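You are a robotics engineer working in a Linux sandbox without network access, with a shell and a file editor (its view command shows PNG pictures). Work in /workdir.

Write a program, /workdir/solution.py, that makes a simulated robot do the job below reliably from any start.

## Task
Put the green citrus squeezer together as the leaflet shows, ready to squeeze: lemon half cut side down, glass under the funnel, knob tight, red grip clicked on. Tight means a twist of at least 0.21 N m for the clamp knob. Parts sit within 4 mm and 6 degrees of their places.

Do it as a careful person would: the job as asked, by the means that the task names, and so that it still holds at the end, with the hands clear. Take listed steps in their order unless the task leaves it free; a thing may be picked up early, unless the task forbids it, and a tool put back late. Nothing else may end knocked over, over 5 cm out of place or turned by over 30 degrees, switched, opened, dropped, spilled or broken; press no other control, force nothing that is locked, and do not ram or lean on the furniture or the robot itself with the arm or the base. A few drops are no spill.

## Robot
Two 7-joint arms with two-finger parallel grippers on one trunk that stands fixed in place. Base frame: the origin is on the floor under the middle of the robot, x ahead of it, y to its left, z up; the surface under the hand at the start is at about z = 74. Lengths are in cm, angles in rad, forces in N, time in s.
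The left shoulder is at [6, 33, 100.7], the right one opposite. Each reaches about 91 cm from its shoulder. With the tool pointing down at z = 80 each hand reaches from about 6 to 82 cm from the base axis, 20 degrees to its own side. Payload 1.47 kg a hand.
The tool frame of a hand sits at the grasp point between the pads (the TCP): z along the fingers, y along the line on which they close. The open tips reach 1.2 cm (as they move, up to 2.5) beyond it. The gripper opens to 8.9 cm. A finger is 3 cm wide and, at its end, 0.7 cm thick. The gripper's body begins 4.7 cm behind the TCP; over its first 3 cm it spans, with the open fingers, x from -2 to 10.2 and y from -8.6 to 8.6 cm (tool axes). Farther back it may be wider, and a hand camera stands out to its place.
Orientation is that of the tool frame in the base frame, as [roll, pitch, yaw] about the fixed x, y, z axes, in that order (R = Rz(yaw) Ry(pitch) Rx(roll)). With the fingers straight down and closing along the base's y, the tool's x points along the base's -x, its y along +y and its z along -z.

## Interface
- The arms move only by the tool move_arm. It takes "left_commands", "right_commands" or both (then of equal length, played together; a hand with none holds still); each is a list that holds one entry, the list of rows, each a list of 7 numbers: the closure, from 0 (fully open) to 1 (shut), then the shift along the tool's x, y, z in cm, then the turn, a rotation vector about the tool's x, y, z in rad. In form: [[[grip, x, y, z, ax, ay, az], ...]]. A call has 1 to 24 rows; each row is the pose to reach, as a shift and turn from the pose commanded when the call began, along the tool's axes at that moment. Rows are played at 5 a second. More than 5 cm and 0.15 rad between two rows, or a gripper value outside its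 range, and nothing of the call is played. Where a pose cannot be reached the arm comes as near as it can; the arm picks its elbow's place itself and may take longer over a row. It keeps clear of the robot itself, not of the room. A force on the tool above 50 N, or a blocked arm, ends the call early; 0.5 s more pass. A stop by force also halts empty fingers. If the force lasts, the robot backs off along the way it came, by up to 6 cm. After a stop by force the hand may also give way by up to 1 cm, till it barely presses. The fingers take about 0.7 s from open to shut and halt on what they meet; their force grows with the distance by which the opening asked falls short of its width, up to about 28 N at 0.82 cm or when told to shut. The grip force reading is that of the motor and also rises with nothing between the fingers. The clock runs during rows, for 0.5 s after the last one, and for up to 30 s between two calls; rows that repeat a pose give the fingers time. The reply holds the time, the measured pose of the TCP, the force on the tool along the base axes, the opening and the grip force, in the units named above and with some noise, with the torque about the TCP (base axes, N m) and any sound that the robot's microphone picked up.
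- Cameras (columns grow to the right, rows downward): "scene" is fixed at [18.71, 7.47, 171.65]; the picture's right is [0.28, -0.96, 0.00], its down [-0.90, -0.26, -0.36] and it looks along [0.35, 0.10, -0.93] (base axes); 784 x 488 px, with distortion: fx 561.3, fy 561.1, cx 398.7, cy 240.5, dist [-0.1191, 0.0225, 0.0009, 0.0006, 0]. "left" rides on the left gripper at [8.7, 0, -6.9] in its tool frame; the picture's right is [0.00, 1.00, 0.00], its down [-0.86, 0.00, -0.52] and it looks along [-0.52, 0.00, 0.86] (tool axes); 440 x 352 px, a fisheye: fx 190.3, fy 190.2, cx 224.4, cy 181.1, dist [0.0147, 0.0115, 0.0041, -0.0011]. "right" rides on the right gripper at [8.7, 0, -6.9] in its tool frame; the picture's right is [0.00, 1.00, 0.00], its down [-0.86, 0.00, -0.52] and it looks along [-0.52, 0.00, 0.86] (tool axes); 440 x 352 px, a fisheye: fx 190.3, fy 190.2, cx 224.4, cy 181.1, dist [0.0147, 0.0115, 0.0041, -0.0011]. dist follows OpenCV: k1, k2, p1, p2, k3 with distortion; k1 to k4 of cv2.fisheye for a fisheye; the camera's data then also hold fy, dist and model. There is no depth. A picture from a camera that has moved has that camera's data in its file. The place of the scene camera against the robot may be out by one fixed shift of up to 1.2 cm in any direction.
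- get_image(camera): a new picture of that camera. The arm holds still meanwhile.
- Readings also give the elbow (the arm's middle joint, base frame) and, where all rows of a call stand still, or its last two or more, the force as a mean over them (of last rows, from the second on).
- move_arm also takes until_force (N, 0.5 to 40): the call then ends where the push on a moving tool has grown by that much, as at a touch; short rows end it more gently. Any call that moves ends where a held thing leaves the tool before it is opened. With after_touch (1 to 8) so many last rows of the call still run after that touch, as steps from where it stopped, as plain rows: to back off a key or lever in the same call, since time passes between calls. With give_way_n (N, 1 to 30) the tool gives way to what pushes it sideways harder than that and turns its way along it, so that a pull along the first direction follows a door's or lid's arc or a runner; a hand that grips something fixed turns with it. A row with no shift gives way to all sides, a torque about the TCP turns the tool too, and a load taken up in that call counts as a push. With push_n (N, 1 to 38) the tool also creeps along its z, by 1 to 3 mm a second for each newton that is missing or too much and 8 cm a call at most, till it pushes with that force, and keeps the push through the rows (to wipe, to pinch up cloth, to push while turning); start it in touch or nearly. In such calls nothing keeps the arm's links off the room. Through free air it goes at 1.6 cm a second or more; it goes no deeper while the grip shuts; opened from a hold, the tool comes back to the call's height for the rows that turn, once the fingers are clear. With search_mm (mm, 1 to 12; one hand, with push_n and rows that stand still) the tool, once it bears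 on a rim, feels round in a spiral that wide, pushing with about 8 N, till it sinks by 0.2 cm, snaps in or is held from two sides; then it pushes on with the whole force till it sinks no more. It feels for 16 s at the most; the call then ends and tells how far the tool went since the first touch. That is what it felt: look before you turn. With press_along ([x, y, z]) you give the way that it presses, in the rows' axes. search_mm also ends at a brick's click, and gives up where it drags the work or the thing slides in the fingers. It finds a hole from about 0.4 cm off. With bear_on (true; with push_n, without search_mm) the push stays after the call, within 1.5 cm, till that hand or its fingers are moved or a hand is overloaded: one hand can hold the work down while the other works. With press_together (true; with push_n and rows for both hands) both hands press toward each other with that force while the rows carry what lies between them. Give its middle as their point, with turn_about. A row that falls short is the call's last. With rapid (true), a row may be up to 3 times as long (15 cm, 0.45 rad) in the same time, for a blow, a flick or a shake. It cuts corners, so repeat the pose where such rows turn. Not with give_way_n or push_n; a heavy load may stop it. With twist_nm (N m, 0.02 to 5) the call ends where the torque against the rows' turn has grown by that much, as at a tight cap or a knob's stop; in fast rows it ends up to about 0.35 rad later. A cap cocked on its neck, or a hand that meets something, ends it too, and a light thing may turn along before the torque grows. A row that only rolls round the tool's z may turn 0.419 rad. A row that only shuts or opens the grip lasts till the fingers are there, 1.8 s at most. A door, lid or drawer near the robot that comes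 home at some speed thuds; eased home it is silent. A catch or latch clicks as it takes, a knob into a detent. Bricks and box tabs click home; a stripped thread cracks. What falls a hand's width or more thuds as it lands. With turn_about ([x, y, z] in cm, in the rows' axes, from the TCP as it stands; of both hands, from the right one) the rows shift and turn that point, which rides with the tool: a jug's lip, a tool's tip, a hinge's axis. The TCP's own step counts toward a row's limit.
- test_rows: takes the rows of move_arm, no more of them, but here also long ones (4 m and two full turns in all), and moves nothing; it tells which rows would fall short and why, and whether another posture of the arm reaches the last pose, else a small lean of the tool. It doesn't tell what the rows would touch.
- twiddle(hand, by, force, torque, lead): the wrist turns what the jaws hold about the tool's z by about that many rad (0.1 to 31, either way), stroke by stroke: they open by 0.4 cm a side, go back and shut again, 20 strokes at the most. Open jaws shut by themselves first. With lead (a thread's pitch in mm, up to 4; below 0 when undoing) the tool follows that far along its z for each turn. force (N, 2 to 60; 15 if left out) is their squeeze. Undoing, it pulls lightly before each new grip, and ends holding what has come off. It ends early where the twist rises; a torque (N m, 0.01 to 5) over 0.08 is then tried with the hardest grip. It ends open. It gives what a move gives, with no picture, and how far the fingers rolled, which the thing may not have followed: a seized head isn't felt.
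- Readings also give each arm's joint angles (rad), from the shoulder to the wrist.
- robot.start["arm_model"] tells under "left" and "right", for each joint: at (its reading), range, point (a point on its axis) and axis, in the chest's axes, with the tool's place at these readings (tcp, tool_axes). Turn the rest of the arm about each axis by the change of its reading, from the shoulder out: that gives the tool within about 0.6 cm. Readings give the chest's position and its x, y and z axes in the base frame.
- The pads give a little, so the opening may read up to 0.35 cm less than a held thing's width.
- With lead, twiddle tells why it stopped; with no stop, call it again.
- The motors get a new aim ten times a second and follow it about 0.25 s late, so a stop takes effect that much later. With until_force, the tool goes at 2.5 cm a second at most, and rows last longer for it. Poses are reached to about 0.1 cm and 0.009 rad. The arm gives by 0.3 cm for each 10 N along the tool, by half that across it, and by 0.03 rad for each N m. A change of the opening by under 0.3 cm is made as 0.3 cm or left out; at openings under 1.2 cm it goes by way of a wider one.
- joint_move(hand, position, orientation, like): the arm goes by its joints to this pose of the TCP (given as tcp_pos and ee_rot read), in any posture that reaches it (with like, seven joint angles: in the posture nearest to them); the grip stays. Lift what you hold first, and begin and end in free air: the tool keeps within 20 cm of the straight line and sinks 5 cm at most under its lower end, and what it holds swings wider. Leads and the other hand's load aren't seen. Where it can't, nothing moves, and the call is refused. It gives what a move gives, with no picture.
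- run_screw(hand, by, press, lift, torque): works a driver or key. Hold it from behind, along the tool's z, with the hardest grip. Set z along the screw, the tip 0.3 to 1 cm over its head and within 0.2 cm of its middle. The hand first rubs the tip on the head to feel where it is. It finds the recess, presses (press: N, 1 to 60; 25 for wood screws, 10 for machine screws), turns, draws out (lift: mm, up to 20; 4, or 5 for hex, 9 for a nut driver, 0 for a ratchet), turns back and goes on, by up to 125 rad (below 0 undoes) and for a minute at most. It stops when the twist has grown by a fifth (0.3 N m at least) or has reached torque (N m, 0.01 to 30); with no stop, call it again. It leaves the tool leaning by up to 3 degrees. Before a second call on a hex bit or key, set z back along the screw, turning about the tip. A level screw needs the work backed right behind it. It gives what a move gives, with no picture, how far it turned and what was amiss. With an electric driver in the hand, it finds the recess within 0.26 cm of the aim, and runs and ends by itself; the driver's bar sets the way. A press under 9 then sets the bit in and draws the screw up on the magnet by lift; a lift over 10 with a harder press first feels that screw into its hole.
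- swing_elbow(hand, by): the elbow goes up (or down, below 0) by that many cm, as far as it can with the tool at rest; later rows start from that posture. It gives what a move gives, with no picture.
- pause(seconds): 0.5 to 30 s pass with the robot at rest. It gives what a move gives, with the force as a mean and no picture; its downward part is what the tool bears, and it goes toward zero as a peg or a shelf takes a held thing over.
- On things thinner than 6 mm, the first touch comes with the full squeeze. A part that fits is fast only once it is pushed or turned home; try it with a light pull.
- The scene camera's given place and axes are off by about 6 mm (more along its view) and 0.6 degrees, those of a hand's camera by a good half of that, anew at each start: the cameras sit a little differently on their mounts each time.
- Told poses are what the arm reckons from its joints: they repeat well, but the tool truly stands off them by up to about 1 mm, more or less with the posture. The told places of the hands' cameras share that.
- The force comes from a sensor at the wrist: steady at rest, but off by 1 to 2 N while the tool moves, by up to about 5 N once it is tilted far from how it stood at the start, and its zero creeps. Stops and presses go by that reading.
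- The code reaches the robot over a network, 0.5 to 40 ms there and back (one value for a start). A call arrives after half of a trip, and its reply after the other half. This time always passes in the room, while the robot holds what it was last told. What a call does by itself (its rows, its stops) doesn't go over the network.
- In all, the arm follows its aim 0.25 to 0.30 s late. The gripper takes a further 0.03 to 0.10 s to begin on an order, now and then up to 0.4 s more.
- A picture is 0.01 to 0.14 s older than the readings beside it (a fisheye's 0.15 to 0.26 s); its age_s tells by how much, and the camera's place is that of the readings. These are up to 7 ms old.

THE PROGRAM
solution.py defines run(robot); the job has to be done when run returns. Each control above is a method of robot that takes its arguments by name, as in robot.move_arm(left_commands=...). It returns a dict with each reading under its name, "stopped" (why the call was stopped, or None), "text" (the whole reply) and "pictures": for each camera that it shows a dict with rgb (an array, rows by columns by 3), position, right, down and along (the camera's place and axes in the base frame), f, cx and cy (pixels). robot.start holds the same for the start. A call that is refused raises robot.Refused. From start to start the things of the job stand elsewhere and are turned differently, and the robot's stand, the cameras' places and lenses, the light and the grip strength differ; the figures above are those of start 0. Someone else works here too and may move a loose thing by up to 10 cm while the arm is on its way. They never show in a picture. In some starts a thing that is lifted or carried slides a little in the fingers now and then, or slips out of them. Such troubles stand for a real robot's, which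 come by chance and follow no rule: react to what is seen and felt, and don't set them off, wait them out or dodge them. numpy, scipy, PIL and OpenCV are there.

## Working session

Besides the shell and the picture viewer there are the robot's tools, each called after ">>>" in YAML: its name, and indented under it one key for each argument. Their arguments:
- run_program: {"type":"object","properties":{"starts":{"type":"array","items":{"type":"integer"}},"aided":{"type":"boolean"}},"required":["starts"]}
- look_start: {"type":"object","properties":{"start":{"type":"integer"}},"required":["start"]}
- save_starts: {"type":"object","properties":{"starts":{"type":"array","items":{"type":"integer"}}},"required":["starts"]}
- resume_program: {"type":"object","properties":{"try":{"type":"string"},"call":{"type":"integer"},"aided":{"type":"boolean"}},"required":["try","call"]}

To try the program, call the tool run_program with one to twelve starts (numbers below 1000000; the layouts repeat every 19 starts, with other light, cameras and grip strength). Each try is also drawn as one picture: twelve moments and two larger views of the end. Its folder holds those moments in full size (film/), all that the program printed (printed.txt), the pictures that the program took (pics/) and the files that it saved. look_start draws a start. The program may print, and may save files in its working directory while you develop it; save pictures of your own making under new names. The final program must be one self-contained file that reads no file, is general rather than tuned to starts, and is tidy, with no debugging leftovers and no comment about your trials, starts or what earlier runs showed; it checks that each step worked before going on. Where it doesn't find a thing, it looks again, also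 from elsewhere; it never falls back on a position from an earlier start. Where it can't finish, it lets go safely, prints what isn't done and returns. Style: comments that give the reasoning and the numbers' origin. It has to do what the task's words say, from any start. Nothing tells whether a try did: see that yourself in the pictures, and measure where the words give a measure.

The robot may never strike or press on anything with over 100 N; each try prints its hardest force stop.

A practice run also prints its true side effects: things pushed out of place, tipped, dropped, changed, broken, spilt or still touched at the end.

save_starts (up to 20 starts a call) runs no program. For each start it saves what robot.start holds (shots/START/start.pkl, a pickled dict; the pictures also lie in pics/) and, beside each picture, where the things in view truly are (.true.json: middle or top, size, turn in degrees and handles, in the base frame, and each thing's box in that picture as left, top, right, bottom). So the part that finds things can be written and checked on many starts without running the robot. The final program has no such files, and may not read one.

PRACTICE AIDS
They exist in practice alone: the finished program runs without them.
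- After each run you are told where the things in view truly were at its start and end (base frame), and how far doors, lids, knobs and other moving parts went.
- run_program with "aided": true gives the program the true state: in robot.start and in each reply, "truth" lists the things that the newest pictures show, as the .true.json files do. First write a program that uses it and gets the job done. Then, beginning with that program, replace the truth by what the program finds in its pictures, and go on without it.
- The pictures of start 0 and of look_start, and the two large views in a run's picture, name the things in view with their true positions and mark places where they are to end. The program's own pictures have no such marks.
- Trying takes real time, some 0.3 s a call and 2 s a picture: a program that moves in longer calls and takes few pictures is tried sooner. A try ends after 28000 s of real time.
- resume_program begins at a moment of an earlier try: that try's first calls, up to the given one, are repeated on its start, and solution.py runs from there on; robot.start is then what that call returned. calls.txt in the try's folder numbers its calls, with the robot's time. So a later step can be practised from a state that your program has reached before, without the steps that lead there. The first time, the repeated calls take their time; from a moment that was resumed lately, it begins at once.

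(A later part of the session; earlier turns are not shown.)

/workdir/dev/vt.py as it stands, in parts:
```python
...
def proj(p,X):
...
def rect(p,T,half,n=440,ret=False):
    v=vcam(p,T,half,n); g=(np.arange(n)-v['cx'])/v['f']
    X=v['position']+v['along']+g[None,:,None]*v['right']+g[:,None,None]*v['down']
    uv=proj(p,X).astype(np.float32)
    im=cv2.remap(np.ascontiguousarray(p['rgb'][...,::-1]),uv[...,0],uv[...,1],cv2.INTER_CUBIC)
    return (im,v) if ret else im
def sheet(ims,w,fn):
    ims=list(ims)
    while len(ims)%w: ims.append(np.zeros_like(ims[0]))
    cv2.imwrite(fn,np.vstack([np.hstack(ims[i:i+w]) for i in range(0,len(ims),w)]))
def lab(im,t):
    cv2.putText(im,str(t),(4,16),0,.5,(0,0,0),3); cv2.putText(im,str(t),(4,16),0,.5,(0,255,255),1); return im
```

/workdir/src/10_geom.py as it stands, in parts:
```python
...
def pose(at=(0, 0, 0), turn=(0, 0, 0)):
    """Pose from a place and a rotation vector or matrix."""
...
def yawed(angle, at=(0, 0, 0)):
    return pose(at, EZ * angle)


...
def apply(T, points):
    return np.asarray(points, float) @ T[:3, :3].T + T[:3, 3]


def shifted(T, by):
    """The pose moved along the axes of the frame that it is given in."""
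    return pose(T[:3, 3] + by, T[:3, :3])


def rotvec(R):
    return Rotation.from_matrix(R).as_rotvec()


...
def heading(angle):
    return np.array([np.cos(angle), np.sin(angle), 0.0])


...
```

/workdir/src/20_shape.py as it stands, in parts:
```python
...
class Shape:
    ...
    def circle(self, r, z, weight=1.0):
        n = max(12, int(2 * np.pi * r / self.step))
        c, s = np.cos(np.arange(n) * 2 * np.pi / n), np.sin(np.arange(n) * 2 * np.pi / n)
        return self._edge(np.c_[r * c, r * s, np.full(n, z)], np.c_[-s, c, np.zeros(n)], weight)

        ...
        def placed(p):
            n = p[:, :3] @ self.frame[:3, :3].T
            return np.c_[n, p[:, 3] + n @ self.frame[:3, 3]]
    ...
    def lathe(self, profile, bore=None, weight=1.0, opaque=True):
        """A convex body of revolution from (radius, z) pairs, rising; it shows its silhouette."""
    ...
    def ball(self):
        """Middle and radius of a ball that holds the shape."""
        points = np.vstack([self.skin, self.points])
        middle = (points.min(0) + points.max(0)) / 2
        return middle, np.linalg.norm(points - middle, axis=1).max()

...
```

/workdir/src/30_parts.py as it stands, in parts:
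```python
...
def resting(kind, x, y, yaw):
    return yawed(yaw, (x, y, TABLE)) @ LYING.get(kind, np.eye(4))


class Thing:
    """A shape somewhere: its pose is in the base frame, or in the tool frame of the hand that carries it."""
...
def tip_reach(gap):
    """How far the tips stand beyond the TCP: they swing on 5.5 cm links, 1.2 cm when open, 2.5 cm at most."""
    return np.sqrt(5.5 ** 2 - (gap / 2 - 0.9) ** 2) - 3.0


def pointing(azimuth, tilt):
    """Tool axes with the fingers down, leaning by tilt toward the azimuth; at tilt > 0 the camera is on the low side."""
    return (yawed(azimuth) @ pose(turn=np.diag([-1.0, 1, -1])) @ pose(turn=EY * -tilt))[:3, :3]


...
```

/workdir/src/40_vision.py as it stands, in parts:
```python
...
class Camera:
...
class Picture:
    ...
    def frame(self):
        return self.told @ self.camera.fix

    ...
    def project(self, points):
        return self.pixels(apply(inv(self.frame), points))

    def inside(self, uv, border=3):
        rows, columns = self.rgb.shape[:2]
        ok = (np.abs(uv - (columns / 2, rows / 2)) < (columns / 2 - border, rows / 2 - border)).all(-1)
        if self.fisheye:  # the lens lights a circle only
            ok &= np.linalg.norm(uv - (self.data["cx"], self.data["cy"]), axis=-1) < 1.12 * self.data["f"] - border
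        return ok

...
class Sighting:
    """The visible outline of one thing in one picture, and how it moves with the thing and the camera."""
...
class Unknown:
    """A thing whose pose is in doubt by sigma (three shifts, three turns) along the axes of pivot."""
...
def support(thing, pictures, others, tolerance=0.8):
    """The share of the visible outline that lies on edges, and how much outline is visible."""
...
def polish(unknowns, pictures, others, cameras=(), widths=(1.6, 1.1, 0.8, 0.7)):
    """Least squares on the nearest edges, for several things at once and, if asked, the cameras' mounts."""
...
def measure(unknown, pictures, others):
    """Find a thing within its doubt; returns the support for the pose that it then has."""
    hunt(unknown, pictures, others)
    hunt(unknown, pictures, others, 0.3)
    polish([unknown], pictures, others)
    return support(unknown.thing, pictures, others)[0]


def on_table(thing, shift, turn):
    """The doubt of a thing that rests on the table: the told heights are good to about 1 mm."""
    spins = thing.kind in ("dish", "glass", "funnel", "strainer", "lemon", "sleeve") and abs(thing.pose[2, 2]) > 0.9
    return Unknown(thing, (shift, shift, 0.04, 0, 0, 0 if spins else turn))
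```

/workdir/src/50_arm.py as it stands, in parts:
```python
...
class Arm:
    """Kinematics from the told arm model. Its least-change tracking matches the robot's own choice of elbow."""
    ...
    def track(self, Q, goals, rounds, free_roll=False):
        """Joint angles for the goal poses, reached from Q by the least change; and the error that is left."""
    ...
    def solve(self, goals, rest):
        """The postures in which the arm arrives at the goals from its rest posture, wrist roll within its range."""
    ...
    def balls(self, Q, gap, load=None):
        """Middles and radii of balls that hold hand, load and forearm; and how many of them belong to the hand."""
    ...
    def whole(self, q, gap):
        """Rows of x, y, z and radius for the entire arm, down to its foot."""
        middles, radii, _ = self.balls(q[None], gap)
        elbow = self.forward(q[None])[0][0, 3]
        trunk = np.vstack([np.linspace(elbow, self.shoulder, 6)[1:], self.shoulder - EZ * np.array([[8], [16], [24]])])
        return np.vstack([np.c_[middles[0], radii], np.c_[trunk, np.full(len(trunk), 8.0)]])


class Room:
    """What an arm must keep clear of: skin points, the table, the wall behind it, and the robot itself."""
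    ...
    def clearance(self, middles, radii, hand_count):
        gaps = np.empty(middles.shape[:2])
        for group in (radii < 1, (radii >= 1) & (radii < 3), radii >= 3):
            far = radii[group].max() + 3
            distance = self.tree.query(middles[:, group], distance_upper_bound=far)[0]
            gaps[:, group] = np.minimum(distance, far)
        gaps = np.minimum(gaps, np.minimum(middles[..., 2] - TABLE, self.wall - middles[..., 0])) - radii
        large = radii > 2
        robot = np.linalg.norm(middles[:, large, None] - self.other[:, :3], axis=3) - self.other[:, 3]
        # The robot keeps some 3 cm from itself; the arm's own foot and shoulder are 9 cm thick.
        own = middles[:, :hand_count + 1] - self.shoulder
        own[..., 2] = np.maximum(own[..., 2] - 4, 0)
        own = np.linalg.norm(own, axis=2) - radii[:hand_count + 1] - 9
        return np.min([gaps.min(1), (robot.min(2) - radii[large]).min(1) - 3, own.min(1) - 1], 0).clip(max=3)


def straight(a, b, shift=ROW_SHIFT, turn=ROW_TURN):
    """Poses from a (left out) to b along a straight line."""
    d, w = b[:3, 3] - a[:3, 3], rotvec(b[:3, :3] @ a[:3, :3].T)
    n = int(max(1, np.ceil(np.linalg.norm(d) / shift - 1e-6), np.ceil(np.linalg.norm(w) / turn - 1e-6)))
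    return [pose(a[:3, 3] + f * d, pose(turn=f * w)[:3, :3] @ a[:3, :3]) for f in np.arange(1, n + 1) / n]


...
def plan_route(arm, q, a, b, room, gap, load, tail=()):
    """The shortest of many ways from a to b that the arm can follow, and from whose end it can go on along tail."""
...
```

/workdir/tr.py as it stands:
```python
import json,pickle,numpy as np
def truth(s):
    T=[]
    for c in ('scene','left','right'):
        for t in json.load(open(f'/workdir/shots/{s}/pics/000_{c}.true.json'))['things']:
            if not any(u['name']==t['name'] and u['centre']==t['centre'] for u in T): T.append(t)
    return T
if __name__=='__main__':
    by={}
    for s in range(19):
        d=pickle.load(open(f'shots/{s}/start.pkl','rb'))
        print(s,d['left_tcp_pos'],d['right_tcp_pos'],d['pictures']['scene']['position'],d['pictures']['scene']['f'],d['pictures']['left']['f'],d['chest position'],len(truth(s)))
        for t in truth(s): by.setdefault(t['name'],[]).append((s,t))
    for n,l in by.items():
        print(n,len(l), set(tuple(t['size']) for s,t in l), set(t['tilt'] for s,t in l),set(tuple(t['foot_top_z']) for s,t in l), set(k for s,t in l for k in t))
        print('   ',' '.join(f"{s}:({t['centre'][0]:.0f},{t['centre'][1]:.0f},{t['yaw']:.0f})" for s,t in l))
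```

```bash
cd /workdir; cat > src/55_grasps.py <<'E'


# ---------------------------------------------------------------- grasps

class Grasp:
    """A tool pose in a part's frame, the part's width there, the jaws' spare opening, and how little it is liked."""

    def __init__(self, at, width, spare, cost):
        self.at, self.width, self.cost = at, width, cost
        self.opening = min(FULL_GAP, width + spare)


def pinches(width, low, tilts, spare=1.8, azimuths=(0,), centre=(0, 0), cost=0.0, best=0):
    """Grasps across an upright part, leaning by each of tilts (degrees), with the lowest finger corner at height low."""
    found = []
    for azimuth, degrees in product(azimuths, tilts):
        tilt = np.radians(degrees)
        R = pointing(azimuth, tilt)
        # A leaning finger is set forward, so that its low corner comes near the part's axis.
        tip = np.r_[centre, low + FINGER_HALF_WIDTH * abs(np.sin(tilt))] + heading(azimuth) * 0.8 * np.sin(tilt)
        found.append(Grasp(pose(tip - R[:, 2] * tip_reach(width), R), width, spare, cost + abs(degrees - best) / 30))
    return found


def lying_pinches(kind, width, along, low, tilts, spare):
    """Grasps across a part that lies on the table, at a distance along its own axis."""
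    centre = apply(LYING[kind], (0, 0, along))[:2]
    found = pinches(width, low, tilts, spare, (0, np.pi), centre)
    for grasp in found:
        grasp.at = inv(LYING[kind]) @ grasp.at
    return found


SLIGHT = (-24, -12, 0, 8, 16, 24, 32, 40)
BOTH = (0, np.pi)
# Parts that go down the column are held so far from the side that the palm passes it:
# at 38 degrees with the camera on the low side, at 58 with the camera on the high side.
GRASPS = dict(
    dish=pinches(5.94, 0.35, SLIGHT, 2.2),
    glass=pinches(5.2, 3.7, SLIGHT, 2.2),
    sleeve=pinches(2.86, 1.9, (38, 42, 48), best=38) + pinches(2.86, 1.9, (-58, -64), best=-58, cost=0.5),
    bracket=pinches(2.7, 0.15, (37, 40), azimuths=BOTH, best=37) + pinches(2.7, 0.15, (-58,), azimuths=BOTH, best=-58, cost=0.5),
    funnel=pinches(7.02, 3.6, SLIGHT[:-1], 1.8),
    strainer=pinches(6.2, 0.75, SLIGHT[:-1], 2.0),
    lemon=pinches(4.85, 0.5, SLIGHT, 2.2),
    head=pinches(2.7, 3.0, (-36, -24, -12, 0, 12, 24, 36), 1.4, BOTH),
    knob=pinches(2.96, 0.45, (0, 12, 24, 36), 2.0),
    rod=lying_pinches("rod", 0.9, 7.6, 0.12, (-24, -12, 0, 12, 24), 2.2),
    grip=lying_pinches("grip", 2.4, 3.4, 0.3, (-36, -24, -12, 0, 12, 24, 36), 2.0))

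# The turns about its own axis that leave a part as it was, where it lies and on its seat.
ROUND = np.arange(24) * np.pi / 12
PICK_SPINS = dict(bracket=[0], head=[0], rod=[0], grip=[0], knob=np.arange(8) * np.pi / 4)
SEAT_SPINS = dict(bracket=[0], head=[0])


def lead_in(kind, seat):
    """How far back along its axis a part is when it begins to mate."""
    if kind in ("sleeve", "bracket", "head"):
        return STUD_TOP - seat[2, 3]
    return dict(dish=0.3, glass=1.3, funnel=3.4, strainer=0.8, lemon=1.5, knob=STUD_TOP - SHOULDER,
                rod=ROD_STUB, grip=GRIP_DEPTH)[kind]


def backed(T, by):
    return T @ pose((0, 0, -by))


def ease(arm, rest, stops, room, gap):
    """Cost of having the tool at each row's poses in turn: 0 with room to spare, inf where it can't be done."""
    stops = np.array(stops)
    cost = np.full(len(stops), np.inf)
    alive = np.flatnonzero(np.linalg.norm(apply_each(stops[:, 0], (0, 0, -15)) - arm.shoulder, axis=1) < 84)
    if not len(alive):
        return cost
    Q, error = arm.solve(stops[alive, 0], rest)
    total = np.zeros(len(alive))
    for k in range(stops.shape[1]):
        if k:
            Q, error = arm.track(Q, stops[alive, k], 5)
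        slack = arm.room(Q)
        keep = (error < 0.08) & (slack > 0.08)
        alive, Q, total, slack = alive[keep], Q[keep], total[keep], slack[keep]
        if not len(alive):
            return cost
        clear = room.clearance(*arm.balls(Q, gap))
        here = 3 * (1 - np.minimum(slack / 0.6, 1)) ** 2 + 3 * (1 - np.minimum(clear / 1.2, 1)) ** 2
        total = np.maximum(total, here + 0.04 * ((Q - rest)[:, :6] ** 2).sum(1))
        alive, Q, total = alive[clear > 0.05], Q[clear > 0.05], total[clear > 0.05]
        if not len(alive):
            return cost
    cost[alive] = total
    return cost


def apply_each(poses, point):
    return poses[:, :3, :3] @ np.array(point, float) + poses[:, :3, 3]


def pick_stops(tool):
    return [tool, backed(tool, 4), shifted(tool, 4 * EZ)]


def seat_stops(kind, stand, seat, hold):
    """Tool poses for a part held by hold (the tool in its frame): seated, let go of, half-way in and over its seat."""
    back = lead_in(kind, seat) + 1.5
    return [stand @ seat @ hold, backed(stand @ seat @ hold, 3)] + \
        [stand @ seat @ pose((0, 0, f * back)) @ hold for f in (0.5, 1)]
E
python - <<'E'
import re
p='/workdir/src/50_arm.py'
s=open(p).read()
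s=s.replace("""        gaps = np.minimum(gaps, np.minimum(middles[..., 2] - TABLE, self.wall - middles[..., 0])) - radii
""","""        gaps = np.minimum(gaps, self.wall - middles[..., 0]) - radii
        # The table's height is well known, so fingertips and load may come close to it.
        above = middles[..., 2] - TABLE - radii
        gaps = np.minimum(gaps, np.where(radii < 1, np.maximum(above, 12 * above), above))
""")
open(p,'w').write(s)
E
cat > dev/mk.sh <<'E'
#!/bin/bash
cd /workdir; cat src/*.py > dev/lib.py
E
chmod +x dev/mk.sh; dev/mk.sh
cat > dev/aid.py <<'E'
import sys; sys.path[:0]=['/workdir/dev','/workdir']
from lib import *
NAMES={'squeezer stand':'stand','drip dish':'dish','juice glass':'glass','spacer sleeve':'sleeve','funnel bracket':'bracket','juice funnel':'funnel','round strainer':'strainer','small lemon half':'lemon','squeezer head':'head','lever rod':'rod','clamp knob':'knob','lever grip':'grip'}
BACK=dict(stand=(4.7,0),bracket=(4.38,0),head=(3.9,0.55))
def conv(t):
    k=NAMES[t['name']]; x,y,z=t['centre']; a=np.radians(t['yaw']-90)
    if k in BACK:
        b,dy=BACK[k]; o=np.array([x,y,0])-b*heading(a)-dy*heading(a+np.pi/2)
        return Thing(k,resting(k,o[0],o[1],a))
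    if k=='rod':
        a=np.radians(t['yaw']+180); o=np.array([x,y,0])-1.9*heading(a)
        return Thing(k,resting(k,o[0],o[1],a))
    return Thing(k,resting(k,x,y,a))
def board(xc,yc):
    return np.array([(xc-9.7+.4*z,yc+y,TABLE+z) for z in np.arange(0,27,1.2) for y in np.arange(-21,21.1,1.2)])
def world(T):
    things=[conv(t) for t in T if t['name'] in NAMES]; pts=[np.zeros((0,3))]; wall=94
    for t in T:
        if t['name'] in NAMES: continue
        if 'citrus' in t['name']: pts.append(board(*t['centre'][:2])); wall=t['centre'][0]+9.7
        elif 'leaflet' not in t['name']:
            r=max(t['size'][:2] if t['tilt']<45 else t['size'])/2
            s=Shape(1,.8).lathe([(r,0),(r,t['foot_top_z'][1]-74)]); pts.append(s.skin+[*t['centre'][:2],74])
    return things,np.vstack(pts),wall
E
cat > dev/t1.py <<'E'
from aid import *
from tr import truth
import pickle,time
for s in range(19):
    st=pickle.load(open(f'/workdir/shots/{s}/start.pkl','rb'))
    things,pts,wall=world(truth(s))
    arms={h:Arm(st,h) for h in HANDS}
    stand=[t for t in things if t.kind=='stand']
    if not stand: print(s,'no stand'); continue
    stand=stand[0]; out=[]; done=[]; t0=time.time()
    for kind,seat in STEPS:
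        c=[t for t in things if t.kind==kind and t not in done]
        if not c:
            n=Thing(kind,stand.pose@seat); things.append(n); done.append(n); out.append(f'{kind}:?'); continue
        th=c[0]; best=[]
        P=np.vstack([pts]+[apply(t.pose,t.shape.skin) for t in things if t is not th])
        for h in HANDS:
            arm=arms[h]; rest=np.array([.75*(1 if h=='left' else -1)*0+0.0,-.5,0,1.6,0,1.1,0]); 
            room=Room(P,wall,np.array([[0,0,0,3.]]),arm.shoulder)
            G=GRASPS[kind]; sp=PICK_SPINS.get(kind,ROUND); ss=SEAT_SPINS.get(kind,ROUND)
            rest=arm.solve(pose((42,(1 if h=='left' else -1)*28,108),pointing(0,0))[None],np.array([0,-.26,0,2.04,0,1.35,0]))[0][0]
            a=ease(arm,rest,[pick_stops(th.pose@yawed(k)@g.at) for g in G for k in sp],room,G[0].opening).reshape(len(G),-1)
            b=ease(arm,rest,[seat_stops(kind,stand.pose,seat@yawed(k),g.at) for g in G for k in ss],room,G[0].width+1).reshape(len(G),-1)
            tot=a.min(1)+b.min(1)+[g.cost for g in G]; i=tot.argmin()
            best.append((tot[i],h[0],i,np.isfinite(a).any(),np.isfinite(b).any()))
        m=min(best)
        out.append(f'{kind}:{m[1]}{m[2]}={m[0]:.1f}' if np.isfinite(m[0]) else f'{kind}:FAIL'+''.join(f'{x[1]}{int(x[3])}{int(x[4])}' for x in best))
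        th.pose=stand.pose@seat; done.append(th)
    print(s,' '.join(out),round(time.time()-t0,1))
E
cd dev; python t1.py
```

```text
0 dish:l2=1.0 glass:l2=0.5 sleeve:l1=0.3 bracket:l3=0.8 funnel:l2=0.9 strainer:l3=1.6 lemon:FAILl10r10 sleeve:l0=0.2 head:l3=0.3 knob:l0=0.2 rod:r7=0.2 grip:r10=0.3 3.0
1 dish:l2=0.9 glass:l2=0.3 sleeve:l1=0.3 bracket:l3=0.9 funnel:l2=0.9 strainer:r0=2.2 lemon:FAILl10r10 sleeve:l0=0.2 head:l3=0.6 knob:r1=0.6 rod:FAILl01r01 grip:r3=0.2 3.0
2 dish:l2=1.0 glass:l2=0.3 sleeve:l1=0.3 bracket:l3=0.7 funnel:l2=0.9 strainer:l3=1.5 lemon:FAILl10r10 sleeve:l0=0.2 head:l10=0.1 knob:l0=0.2 rod:r2=0.3 grip:r10=0.3 2.9
3 dish:l2=0.9 glass:l2=0.4 sleeve:l1=0.5 bracket:l3=0.9 funnel:l3=0.9 strainer:r4=2.1 lemon:FAILl10r10 sleeve:r1=0.5 head:l2=0.8 knob:l1=0.8 rod:r8=1.3 grip:r3=0.3 3.0
4 dish:l2=0.9 glass:l2=0.3 sleeve:l1=0.3 bracket:l3=0.9 funnel:l2=0.9 strainer:r3=1.6 lemon:FAILl10r10 sleeve:l0=0.2 head:l3=1.7 knob:l0=0.2 rod:r7=0.2 grip:r3=0.3 2.9
5 dish:l2=0.9 glass:l2=0.4 sleeve:r1=0.4 bracket:l1=0.8 funnel:l2=0.9 strainer:r3=1.6 lemon:FAILl10r10 sleeve:l0=0.2 head:l3=0.2 knob:l0=0.2 rod:r7=0.2 grip:r3=0.2 3.4
6 dish:l2=0.9 glass:r2=0.5 sleeve:l1=0.3 bracket:FAILl11r01 funnel:l2=0.8 strainer:l3=1.5 lemon:FAILl10r10 sleeve:l0=0.2 head:l3=0.1 knob:l0=0.2 rod:r7=0.2 grip:l10=0.2 3.4
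7 dish:l4=1.3 glass:l2=0.5 sleeve:l1=0.3 bracket:l1=1.2 funnel:l2=0.9 strainer:l3=1.6 lemon:FAILl10r10 sleeve:l0=0.2 head:l10=0.1 knob:l0=0.2 rod:r2=0.3 grip:l3=0.2 2.7
8 dish:l2=0.9 glass:l2=0.4 sleeve:r1=0.4 bracket:r3=0.9 funnel:l3=0.9 strainer:r3=1.6 lemon:FAILl10r10 sleeve:l0=0.3 head:r11=0.5 knob:r1=0.6 rod:r7=0.2 grip:r3=0.2 3.1
9 dish:l2=0.9 glass:l2=0.4 sleeve:r1=0.3 bracket:l3=0.8 funnel:l3=0.9 strainer:r3=1.5 lemon:FAILl10r10 sleeve:l0=0.1 head:r3=0.1 knob:r0=0.2 rod:r2=0.3 grip:r4=0.7 3.0
10 dish:r2=1.0 glass:r2=0.5 sleeve:l1=0.3 bracket:l3=1.1 funnel:l2=0.9 strainer:r3=1.5 lemon:FAILl10r10 sleeve:l0=0.2 head:r2=0.6 knob:r0=0.4 rod:r2=0.2 grip:r3=0.2 3.4
11 dish:r2=1.0 glass:l4=0.6 sleeve:l1=0.3 bracket:FAILl11r11 funnel:l2=0.9 strainer:l3=1.5 lemon:FAILl10r10 sleeve:l0=0.2 head:l3=0.2 knob:l0=0.2 rod:r2=0.2 grip:l3=0.2 3.2
12 dish:l2=1.0 glass:l2=0.4 sleeve:l1=0.4 bracket:l3=0.9 funnel:l2=0.9 strainer:r3=1.6 lemon:FAILl10r10 sleeve:l0=0.2 head:r10=0.1 knob:r0=0.2 rod:r2=0.2 grip:r3=0.2 3.1
13 dish:l4=1.2 glass:l2=0.3 sleeve:l1=0.3 bracket:l1=1.2 funnel:l2=0.9 strainer:l3=1.5 lemon:FAILl10r10 sleeve:l0=0.2 head:r4=0.6 knob:l0=0.2 rod:r2=0.2 grip:r3=0.4 2.5
14 dish:l2=0.9 glass:l4=0.6 sleeve:l1=0.4 bracket:l3=0.8 funnel:l3=0.9 strainer:r3=1.7 lemon:FAILl10r10 sleeve:r0=0.2 head:l1=1.0 knob:l2=1.1 rod:r2=0.2 grip:r3=0.2 2.8
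15 dish:l2=1.0 glass:l2=0.4 sleeve:l1=0.4 bracket:l3=0.9 funnel:l3=1.0 strainer:r3=1.6 lemon:FAILl10r10 sleeve:l0=0.2 head:l0=1.5 knob:r0=0.5 rod:r2=0.3 grip:l10=0.3 2.8
16 dish:l2=1.0 glass:l2=0.3 sleeve:l1=0.3 bracket:l3=0.8 funnel:r0=1.5 strainer:r3=1.6 lemon:FAILl10r10 sleeve:l0=0.2 head:r11=0.7 knob:r1=0.6 rod:r7=0.2 grip:r10=0.2 3.3
17 dish:l2=0.9 glass:l2=0.4 sleeve:r1=0.3 bracket:l3=0.8 funnel:l2=0.9 strainer:l3=1.7 lemon:FAILl10r10 sleeve:l0=0.2 head:r10=0.2 knob:r0=0.2 rod:r7=0.2 grip:r3=0.2 3.1
18 dish:l2=0.9 glass:l2=0.4 sleeve:l1=0.4 bracket:l3=0.9 funnel:l2=0.9 strainer:r6=3.4 lemon:FAILl10r10 sleeve:l0=0.2 head:l11=0.8 knob:l1=1.0 rod:FAILl01r01 grip:l3=0.2 2.9
```

```bash
cd /workdir; cat > src/60_body.py <<'E'


# ---------------------------------------------------------------- the robot

class Body:
    """The robot's controls in terms of poses in the base frame, and its newest readings."""

    def __init__(self, robot):
        self.robot, self.reply = robot, robot.start
        self.arms = {hand: Arm(robot.start, hand) for hand in HANDS}
        self.cameras = {name: Camera(name) for name in HANDS + ("scene",)}
        self.closure = dict.fromkeys(HANDS, 0.0)

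    def do(self, control, **arguments):
        self.reply = getattr(self.robot, control)(**arguments)
        return self.reply

    def reading(self, hand, name):
        return np.array(self.reply[f"{hand}_{name}"], float)

    def tool(self, hand):
        return pose(self.reading(hand, "tcp_pos"), Rotation.from_euler("xyz", self.reading(hand, "ee_rot")).as_matrix())

    def gap(self, hand):
        return max(0.0, float(self.reading(hand, "finger_gap")))

    def joints(self, hand):
        return self.reading(hand, "joint angles")

    def whole_arm(self, hand):
        return self.arms[hand].whole(self.joints(hand), self.gap(hand))

    def play(self, hand, poses, opening=None, **options):
        """Take the tool through the poses; returns why it was stopped, or None."""
        if opening is not None:
            self.closure[hand] = float(np.clip(1 - opening / FULL_GAP, 0, 1))
        poses = list(poses)
        while poses:
            here = self.tool(hand)
            poses = straight(here, poses[0], 4.5, 0.14) + poses[1:]
            steps = np.array([np.r_[T[:3, 3], rotvec(T[:3, :3])] for T in (inv(here) @ T for T in poses[:24])])
            # Far from a call's first pose the rotation vectors spread: begin anew before they pass the limit.
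            wide = np.flatnonzero(np.linalg.norm(np.diff(steps[:, 3:], axis=0), axis=1) > 0.148)
            count = wide[0] + 1 if len(wide) else len(steps)
            rows = [[self.closure[hand], *map(float, step)] for step in steps[:count]]
            if self.do("move_arm", **{f"{hand}_commands": [rows]}, **options)["stopped"]:
                return self.reply["stopped"]
            poses = poses[count:]
        return None

    def line(self, hand, goal, step=ROW_SHIFT, rest=0, **options):
        """Go straight to the goal in rows of that step, and stand there for some rows more."""
        return self.play(hand, straight(self.tool(hand), goal, step) + [goal] * rest, **options)

    def jaws(self, hand, opening):
        return self.play(hand, [self.tool(hand)], opening)

    def snap(self, name):
        data = self.robot.get_image(camera=name)["pictures"][name]
        return Picture(data, self.cameras[name], {h: self.tool(h) for h in HANDS}, {h: self.gap(h) for h in HANDS},
                       {h: self.whole_arm(h) for h in HANDS})
E
dev/mk.sh
cat >> dev/aid.py <<'E'
import pickle,time
from vt import rect,sheet,lab,proj
def load_log(fn,s):
    st=pickle.load(open(f'/workdir/shots/{s}/start.pkl','rb'))
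    class R: start=st
    b=Body(R); out=[]
    for e in pickle.load(open(fn,'rb')):
        b.reply=e['read']
        p=Picture(e['pic'],b.cameras[e['cam']],{h:b.tool(h) for h in HANDS},{h:b.gap(h) for h in HANDS},{h:b.whole_arm(h) for h in HANDS})
        p.tag=e['tag']; p.truth=e['truth']; out.append(p)
    return b,out
def fixed_data(p):
    d=dict(p.data); F=p.frame; d.update(position=F[:3,3],right=F[:3,0],down=F[:3,1],along=F[:3,2]); return d
def show(p,things,target=None,half=6,n=400,others=None,text=None,dots=True):
    if target is None: target=apply(p.placed(things[0]),things[0].shape.ball[0])
    im,v=rect(fixed_data(p),target,half,n,True)
    for k,t in enumerate(things if dots else []):
        s=Sighting(t,p,others if others is not None else things)
        if len(s.points):
            for u in proj(v,apply(p.placed(t),s.points)):
                if abs(u).max()<3000: cv2.circle(im,tuple(np.rint(u*16).astype(int)),12,[(0,0,255),(255,0,255),(255,128,0),(0,200,255)][k%4],-1,cv2.LINE_AA,4)
    return lab(im,text) if text is not None else im
def p6(T): return np.r_[T[:3,3].round(2),np.degrees(rotvec(T[:3,:3])).round(1)]
np.set_printoptions(suppress=True,linewidth=170,precision=3)
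E
cat > dev/t2.py <<'E'
from aid import *
from tr import truth
b,P=load_log('/workdir/runs/004_start0/log.pkl',0)
things,pts,wall=world(truth(0))
print([(p.camera.name[0],p.tag) for p in P])
P=[p for p in P if p.camera.name!='scene']
for t in things:
    if t.kind=='grip': t.pose=resting('grip',66.3,-5,np.radians(20))
def near(t): return [p for p in P if np.linalg.norm(p.frame[:3,3]-t.middle)<32 and p.inside(p.project(t.middle),40)]
t0=time.time()
U=[]
for t in things:
    u=on_table(t,.4,.06); before=t.pose.copy(); U.append(u)
for it in range(2):
  for u in U:
    t=u.thing; pics=near(t)[:8]; t0=time.time()
    sc=measure(u,pics,things)
    print(t.kind,len(pics),round(sc,2),u.x,round(time.time()-t0,2))
  t0=time.time()
  polish(U,P[::2],things,[b.cameras['left'],b.cameras['right']],widths=(3,3,2,2,1.5,1,.8,.7))
  print(p6(b.cameras['left'].fix),p6(b.cameras['right'].fix),time.time()-t0)
for u in U: print(u.thing.kind,u.x,support(u.thing,near(u.thing),things))
pickle.dump(({h:b.cameras[h].fix for h in HANDS},[(t.kind,t.pose) for t in things]),open('cal0.pkl','wb'))
print(pickle.load(open('mount0.pkl','rb')))
E
cd dev; python t2.py
```

```text
[('r', 'round strainer'), ('r', 'round strainer'), ('r', 'round strainer'), ('r', 'round strainer'), ('r', 'round strainer'), ('r', 'round strainer'), ('r', 'small lemon half'), ('r', 'small lemon half'), ('r', 'small lemon half'), ('r', 'small lemon half'), ('r', 'clamp knob'), ('r', 'clamp knob'), ('r', 'clamp knob'), ('r', 'clamp knob'), ('r', 'squeezer head'), ('r', 'squeezer head'), ('r', 'squeezer head'), ('r', 'squeezer head'), ('r', 'squeezer head'), ('r', 'squeezer head'), ('r', 'lever grip'), ('r', 'lever grip'), ('r', 'lever grip'), ('r', 'lever grip'), ('r', 'lever grip'), ('r', 'lever grip'), ('r', 'lever rod'), ('r',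 'lever rod'), ('r', 'lever rod'), ('r', 'lever rod'), ('r', 'stand'), ('r', 'top'), ('r', 'top'), ('r', 'top'), ('r', 'top'), ('l', 'drip dish'), ('l', 'drip dish'), ('l', 'drip dish'), ('l', 'drip dish'), ('l', 'drip dish'), ('l', 'drip dish'), ('l', 'drip dish'), ('l', 'spacer sleeve'), ('l', 'spacer sleeve'), ('l', 'spacer sleeve'), ('l', 'spacer sleeve'), ('l', 'spacer sleeve'), ('l', 'spacer sleeve'), ('l', 'spacer sleeve'), ('l', 'juice glass'), ('l', 'juice glass'), ('l', 'juice glass'), ('l', 'juice glass'), ('l', 'juice glass'), ('l', 'juice glass'), ('l', 'juice glass'), ('l', 'funnel bracket'), ('l', 'funnel bracket'), ('l', 'funnel bracket'), ('l', 'funnel bracket'), ('l', 'funnel bracket'), ('l', 'funnel bracket'), ('l', 'funnel bracket'), ('l', 'juice funnel'), ('l', 'juice funnel'), ('l', 'juice funnel'), ('l', 'juice funnel'), ('l', 'juice funnel'), ('l', 'juice funnel'), ('l', 'juice funnel'), ('l', 'top')]
stand 6 0.49 [ 0.057 -0.027  0.03  -0.     0.     0.008] 0.3
dish 8 0.34 [ 0.117 -0.     0.096  0.    -0.    -0.   ] 0.25
glass 8 0.33 [ 0.536  0.388 -0.118 -0.    -0.    -0.   ] 0.2
sleeve 8 0.37 [-0.131  0.121  0.001  0.     0.    -0.   ] 0.17
sleeve 8 0.33 [-0.186  0.095  0.006  0.     0.    -0.   ] 0.19
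bracket 8 0.36 [-0.3   -0.004  0.024  0.     0.    -0.043] 0.27
funnel 8 0.34 [-0.222 -0.358 -0.042 -0.     0.     0.   ] 0.18
strainer 8 0.4 [ 0.053 -0.158 -0.067  0.     0.     0.   ] 0.29
lemon 8 0.37 [ 0.116 -0.115  0.044  0.     0.    -0.   ] 0.2
head 8 0.34 [0.059 0.056 0.028 0.    0.    0.015] 0.33
rod 8 0.4 [ 0.132  0.021 -0.054  0.    -0.    -0.001] 0.23
knob 8 0.36 [ 0.051  0.143 -0.089  0.    -0.     0.077] 0.17
grip 8 0.43 [ 0.089  0.013 -0.16   0.    -0.     0.002] 0.14
[ 0.01 -0.04 -0.58  0.1   0.2  -0.  ] [-0.13 -0.    0.33 -0.2  -0.1  -0.1 ] 7.93526029586792
stand 6 0.67 [-0.017 -0.098  0.127 -0.    -0.    -0.007] 0.29
dish 8 0.47 [ 0.069  0.089  0.12  -0.    -0.    -0.   ] 0.22
glass 8 0.39 [ 0.082  0.047  0.066 -0.     0.    -0.   ] 0.18
sleeve 8 0.56 [ 0.054  0.114  0.059  0.    -0.    -0.   ] 0.18
sleeve 8 0.55 [-0.042 -0.011  0.05  -0.     0.    -0.   ] 0.19
bracket 8 0.51 [-0.05   0.08   0.068 -0.    -0.     0.015] 0.32
funnel 8 0.49 [-0.074  0.143  0.052 -0.     0.    -0.   ] 0.19
strainer 8 0.67 [ 0.029 -0.021  0.001  0.    -0.     0.   ] 0.28
lemon 8 0.59 [-0.075 -0.072  0.112 -0.    -0.     0.   ] 0.21
head 8 0.54 [-0.069 -0.081  0.031 -0.     0.     0.004] 0.38
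rod 8 0.44 [-0.01  -0.124  0.063  0.    -0.     0.002] 0.22
knob 8 0.62 [ 0.009 -0.057 -0.063  0.     0.     0.329] 0.18
grip 8 0.66 [ 0.023 -0.055 -0.066  0.    -0.     0.002] 0.15
[ 0.07 -0.13 -0.69  0.1   0.1   0.  ] [-0.12 -0.02  0.35 -0.2  -0.2  -0.1 ] 7.974724769592285
stand [ 0.041 -0.069  0.073 -0.     0.    -0.009] (np.float64(0.6322558479942949), np.float64(1604.1698907114874))
dish [ 0.096  0.086 -0.026  0.    -0.    -0.   ] (np.float64(0.4925520403653247), np.float64(2286.1852896916166))
glass [ 0.039  0.03   0.026 -0.     0.     0.   ] (np.float64(0.4467081953482777), np.float64(1743.1343235252393))
sleeve [ 0.079  0.03  -0.01  -0.    -0.    -0.   ] (np.float64(0.7373798948849213), np.float64(907.8792013904467))
sleeve [ 0.04   0.057  0.004 -0.    -0.     0.   ] (np.float64(0.7420357885166118), np.float64(1748.3463148177657))
bracket [-0.01   0.036 -0.001 -0.    -0.     0.009] (np.float64(0.663867333729248), np.float64(4076.3488124091905))
funnel [ 0.037  0.065 -0.012 -0.     0.    -0.   ] (np.float64(0.6359337293460595), np.float64(2187.979285659858))
strainer [ 0.027 -0.02  -0.018  0.     0.    -0.   ] (np.float64(0.6800172217606284), np.float64(2615.652859861326))
lemon [-0.059 -0.06   0.06  -0.     0.    -0.   ] (np.float64(0.6268632710881008), np.float64(851.7957738939764))
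head [-0.063 -0.078 -0.026 -0.     0.     0.001] (np.float64(0.5538924395630683), np.float64(3635.110527960539))
rod [-0.022 -0.134 -0.015 -0.     0.     0.003] (np.float64(0.4516930444616339), np.float64(1578.1531994553188))
knob [ 0.008 -0.052 -0.093  0.    -0.     0.312] (np.float64(0.6117980134971939), np.float64(805.525918257301))
grip [-0.004 -0.056 -0.078  0.    -0.    -0.002] (np.float64(0.6026646242025864), np.float64(1183.684085158335))
{'left': array([-0.028,  0.147,  0.703, -0.   , -0.006, -0.001]), 'right': array([ 0.165, -0.069, -0.403, -0.006, -0.001,  0.005])}
```

```bash
cd /workdir/dev; cat >> t2.py <<'E'
for it in range(3):
  polish(U,P,things,[b.cameras['left'],b.cameras['right']],widths=(1.5,1,.8,.7))
  print(p6(b.cameras['left'].fix),p6(b.cameras['right'].fix))
for u in U: print(u.thing.kind,u.x,support(u.thing,near(u.thing),things))
pickle.dump(({h:b.cameras[h].fix for h in HANDS},[(t.kind,t.pose) for t in things]),open('cal0.pkl','wb'))
g=[t for t in things if t.kind=='grip'][0]
sheet([show(p,[g],half=4.5,dots=False,text=i) for i,p in enumerate(P) if p.tag=='lever grip'],3,'/workdir/v/a.png')
print(g.pose)
E
python t2.py | tail -22
```

```text
grip [-0.004 -0.056 -0.078  0.    -0.    -0.002] (np.float64(0.6026646242025864), np.float64(1183.684085158335))
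{'left': array([-0.028,  0.147,  0.703, -0.   , -0.006, -0.001]), 'right': array([ 0.165, -0.069, -0.403, -0.006, -0.001,  0.005])}
[ 0.07 -0.14 -0.69  0.1   0.1   0.  ] [-0.12 -0.02  0.35 -0.2  -0.2  -0.1 ]
[ 0.07 -0.15 -0.69  0.1   0.1   0.  ] [-0.12 -0.02  0.35 -0.2  -0.2  -0.1 ]
[ 0.07 -0.15 -0.69  0.    0.1   0.  ] [-0.12 -0.03  0.35 -0.2  -0.2  -0.1 ]
stand [ 0.021 -0.063  0.069 -0.    -0.    -0.011] (np.float64(0.6434017476556557), np.float64(1600.898224006386))
dish [ 0.124  0.048 -0.003 -0.    -0.     0.   ] (np.float64(0.5063767123798921), np.float64(2287.416767492904))
glass [ 0.028  0.012  0.022 -0.     0.     0.   ] (np.float64(0.4521598026963931), np.float64(1742.2229670399736))
sleeve [ 0.08   0.046 -0.017 -0.    -0.    -0.   ] (np.float64(0.74254443676168), np.float64(907.9354697552138))
sleeve [ 0.031  0.06   0.002  0.    -0.     0.   ] (np.float64(0.7451787187296754), np.float64(1748.9672665955313))
bracket [-0.012  0.032 -0.003  0.    -0.     0.01 ] (np.float64(0.668359699420966), np.float64(4076.872097534837))
funnel [ 0.032  0.068 -0.    -0.     0.    -0.   ] (np.float64(0.6408343251779681), np.float64(2189.4246504210723))
strainer [ 0.033 -0.018 -0.015  0.    -0.     0.   ] (np.float64(0.6792175352614771), np.float64(2616.002272102576))
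lemon [-0.062 -0.057  0.063 -0.     0.    -0.   ] (np.float64(0.6284513305007324), np.float64(851.9529916235787))
head [-0.047 -0.081 -0.    -0.     0.    -0.002] (np.float64(0.555958009956391), np.float64(3636.1730077650436))
rod [-0.014 -0.133  0.018 -0.     0.     0.004] (np.float64(0.4526096801654176), np.float64(1577.7503726249206))
knob [ 0.012 -0.056 -0.089  0.    -0.     0.347] (np.float64(0.6198823133934604), np.float64(805.1877901777535))
grip [ 0.004 -0.055 -0.077  0.    -0.    -0.001] (np.float64(0.6059876834022887), np.float64(1182.803234053171))
[[ 0.    -0.341  0.94  63.578]
 [ 0.     0.94   0.341 -6.045]
 [-1.     0.     0.    75.123]
 [ 0.     0.     0.     1.   ]]
```

View /workdir/v/a.png

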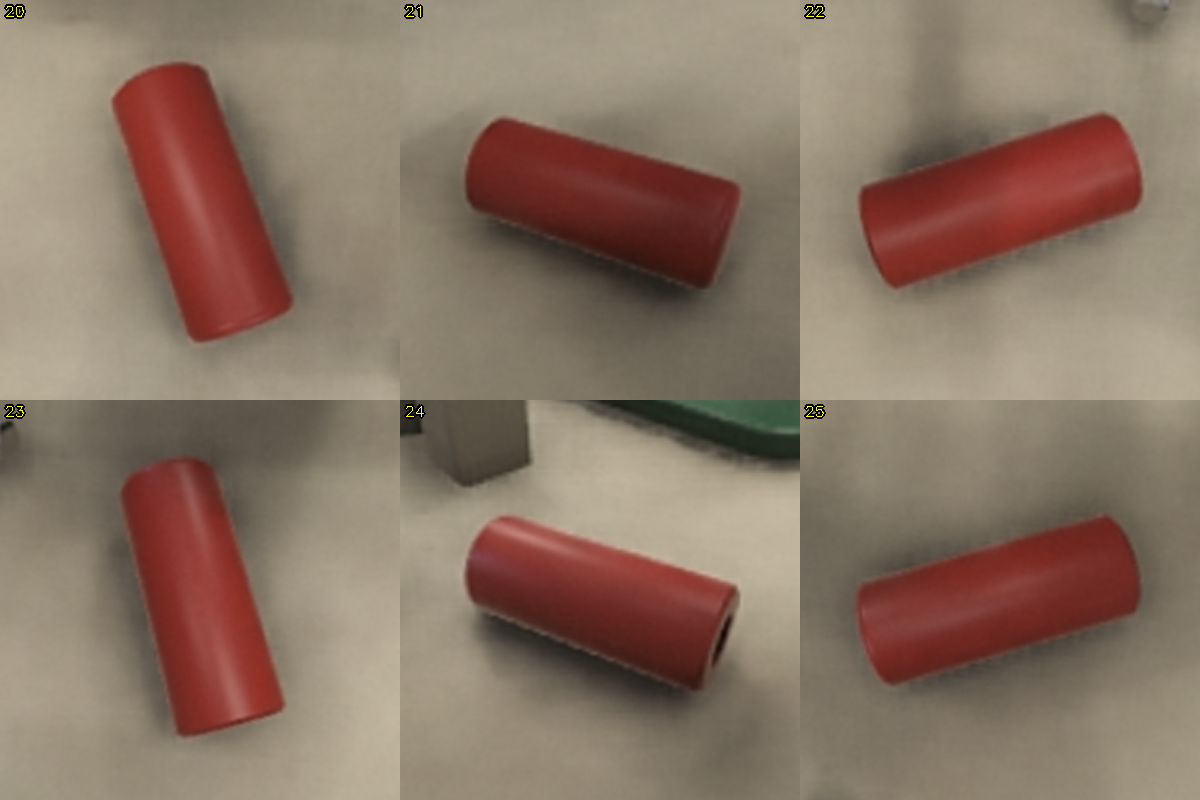

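```bash
cd /workdir/dev; cat > proto.py <<'E'
from aid import *
import os
PARK={h:pose((36,50*s,108),pointing(0.5*s,0)) for h,s in zip(HANDS,(1,-1))}
def other(h): return HANDS[h=='left']
class Counter:
    def __init__(s,r,n=0): s.r=r; s.n=n; s.start=r.start; s.Refused=r.Refused; s.truth=None
    def __getattr__(s,k):
        f=getattr(s.r,k)
        def g(**a):
            s.n+=1; x=f(**a)
            if 'truth' in x and k=='get_image': s.truth=x['truth']
            return x
        return g
class Proto:
    def __init__(s,robot):
        s.b=Body(robot); s.log=[]
        fix,th=pickle.load(open('/workdir/dev/cal0.pkl','rb'))
        for h in HANDS: s.b.cameras[h].fix=fix[h]
        _,s.pts,s.wall=world(robot.start['truth'])
        s.things=[Thing(k,T) for k,T in th]; s.stand=s.things[0]; s.done=[]; s.step=0
        s.rest={h:s.b.arms[h].solve(PARK[h][None],np.array([0,-.26,0,2.04,0,1.35,0]))[0][0] for h in HANDS}
    def save(s):
        r=s.b.robot; s.b.robot=None; log=s.log; s.log=[]; s.n=r.n
        pickle.dump(s,open(f'state_{s.step}.pkl','wb')); s.b.robot=r; s.log=log
        pickle.dump(log,open('log.pkl','wb')); print('== step',s.step,'call',r.n,'clock',s.b.reply['clock'])
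    def snap(s,name,tag=''):
        p=s.b.snap(name)
        s.log.append(dict(tag=tag,cam=name,pic=p.data,read={k:v for k,v in s.b.reply.items() if k not in('pictures','arm_model')},truth=s.b.robot.truth,things=[(t.kind,t.pose.copy(),t.carrier) for t in s.things]))
        return p
    def true(s,kind,near):
        c=[t for t in s.b.robot.truth if NAMES.get(t['name'])==kind]
        if c:
            t=min(c,key=lambda t:np.linalg.norm(np.array(t['centre'])-near)); return t['centre'],t['yaw'],t['tilt'],t['foot_top_z']
    def room(s,h,without=None):
        P=np.vstack([s.pts]+[apply(t.pose,t.shape.skin) for t in s.things if t is not without and t.carrier is None])
        return Room(P,s.wall,s.b.whole_arm(other(h)),s.b.arms[h].shoulder)
    def load(s,h): return next((t for t in s.things if t.carrier==h),None)
    def travel(s,h,goal,tail=(),without=None,opening=None,rest=2):
        b=s.b; t0=time.time()
        path=plan_route(b.arms[h],b.joints(h),b.tool(h),goal,s.room(h,without),b.gap(h) if opening is None else opening,s.load(h),tail)
        if path is None: raise RuntimeError('no route')
        r=b.play(h,path+[goal]*rest,opening)
        if r: print('travel stopped',r)
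        return r
    def park(s,h):
        if np.linalg.norm(s.b.tool(h)[:3,3]-PARK[h][:3,3])>1: s.travel(h,PARK[h],rest=0)
    def choose(s,th,seat):
        best=[]; kind=th.kind
        for h in HANDS:
            arm=s.b.arms[h]; room=s.room(h,th); room.other=s.b.arms[other(h)].whole(s.rest[other(h)],8)
            G=GRASPS[kind]; sp=PICK_SPINS.get(kind,ROUND); ss=SEAT_SPINS.get(kind,ROUND)
            a=ease(arm,s.rest[h],[pick_stops(th.pose@yawed(k)@g.at) for g in G for k in sp],room,G[0].opening).reshape(len(G),-1)
            b=ease(arm,s.rest[h],[seat_stops(kind,s.stand.pose,seat@yawed(k),g.at) for g in G for k in ss],room,G[0].width+1).reshape(len(G),-1)
            tot=a.min(1)+b.min(1)+[g.cost for g in G]; i=tot.argmin()
            best.append((tot[i],h,i,sp[a[i].argmin()],ss[b[i].argmin()]))
        c,h,i,k0,k1=min(best); print(kind,'choice',round(c,2),h,i,round(k0,2),round(k1,2))
        return h,GRASPS[kind][i],k0,k1
    def info(s,h,tag):
        b=s.b; print('  ',tag,'tcp',b.tool(h)[:3,3],'F',b.reading(h,'contact_force'),'M',b.reading(h,'moment'),'gap',b.gap(h),b.reading(h,'gripper_force'),b.reply['stopped'],[k for k in b.reply if 'sound' in k or 'reach' in k],b.reply.get('sound',''))
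    def pick(s,th,h,g,spin):
        b=s.b; s.park(other(h)); th.pose=th.pose@yawed(spin)
        goal=th.pose@g.at; hov=backed(goal,5)
        s.travel(h,hov,straight(hov,goal),opening=g.opening,without=None)
        p=s.snap(h,'hover '+th.kind); u=on_table(th,.3,.04); sc=measure(u,[p],s.things)
        print('   hover',round(sc,2),u.x,s.true(th.kind,th.middle))
        goal=th.pose@g.at
        b.line(h,backed(goal,2),1.5); r=b.line(h,goal,.7,until_force=5)
        if r: print('descent',r)
        b.line(h,goal)
        b.jaws(h,0); s.info(h,'closed')
        th.pose=inv(b.tool(h))@th.pose; th.carrier=h
        s.snap(h,'closed '+th.kind)
        b.line(h,shifted(b.tool(h),4*EZ),1.5,rest=3); s.info(h,'lifted')
        s.inhand(th,h)
    def inhand(s,th,h,p=None):
        p=p or s.snap(h,'held '+th.kind)
        u=Unknown(th,(.15,.04,.15,.015,.04,.015),pose((0,0,1))); sc=measure(u,[p],s.things)
        print('   inhand',round(sc,2),u.x,s.true(th.kind,apply(p.placed(th),th.shape.ball[0])))
    def restand(s,pics):
        old=s.stand.pose.copy(); u=Unknown(s.stand,(.2,.2,.03,0,0,.02),pose(old[:3,3])); sc=measure(u,pics,s.things)
        for t in s.done: t.pose=s.stand.pose@inv(old)@t.pose
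        print('   stand',round(sc,2),u.x,s.true('stand',s.stand.middle))
    def over(s,th,h,seat):
        back=lead_in(th.kind,seat)
        at=lambda d: s.stand.pose@seat@pose((0,0,d))@inv(th.pose)
        s.travel(h,at(back+1.5),straight(at(back+1.5),at(0.3)))
        p=s.snap(h,'over '+th.kind); s.inhand(th,h,p); s.restand([p])
        return at,back
    def place(s,th,h,seat,g,extra=.6):
        b=s.b; at,back=s.over(th,h,seat)
        b.line(h,at(back+.6),1,rest=1); b.line(h,at(back+.6),rest=1); s.info(h,'above')
        r=b.line(h,at(-extra),.4,until_force=4); s.info(h,'down')
        rel=inv(s.stand.pose)@b.tool(h)@th.pose; print('   seat reached',p6(rel),'expected',p6(seat))
        s.release(th,h,g)
    def release(s,th,h,g):
        b=s.b
        b.jaws(h,min(FULL_GAP,g.width+1.2)); s.info(h,'opened')
        th.pose=b.tool(h)@th.pose; th.carrier=None; s.done.append(th)
        b.line(h,backed(b.tool(h),5),1.2,rest=2)
        p=s.snap(h,'after '+th.kind); u=Unknown(th,(.15,.15,.3,.02,.02,.03)); sc=measure(u,[p],s.things)
        print('   after',round(sc,2),p6(inv(s.stand.pose)@th.pose),s.true(th.kind,th.middle))
    def simple(s,seat=None,**k):
        kind,se=STEPS[s.step]; seat=se if seat is None else seat
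        th=next(t for t in s.things if t.kind==kind and t not in s.done)
        h,g,k0,k1=s.choose(th,seat); s.pick(th,h,g,k0); s.place(th,h,seat@yawed(k1),g,**k)
        s.step+=1; s.save()
def resume(robot,fn):
    s=pickle.load(open(fn,'rb')); s.b.robot=Counter(robot,s.n); 
    if 'left_tcp_pos' in robot.start: s.b.reply=robot.start
    for t in s.things: t.shape=SHAPES[t.kind]
    return s
E
cat > ../solution.py <<'E'
import sys; sys.path.insert(0,'/workdir/dev')
from proto import *
def run(robot):
    s=Proto(Counter(robot))
    try:
        for h in HANDS: s.park(h)
        s.save()
        for k in range(5): s.simple()
    finally:
        pickle.dump(s.log,open('log.pkl','wb'))
E
```

```text
(no output)
```

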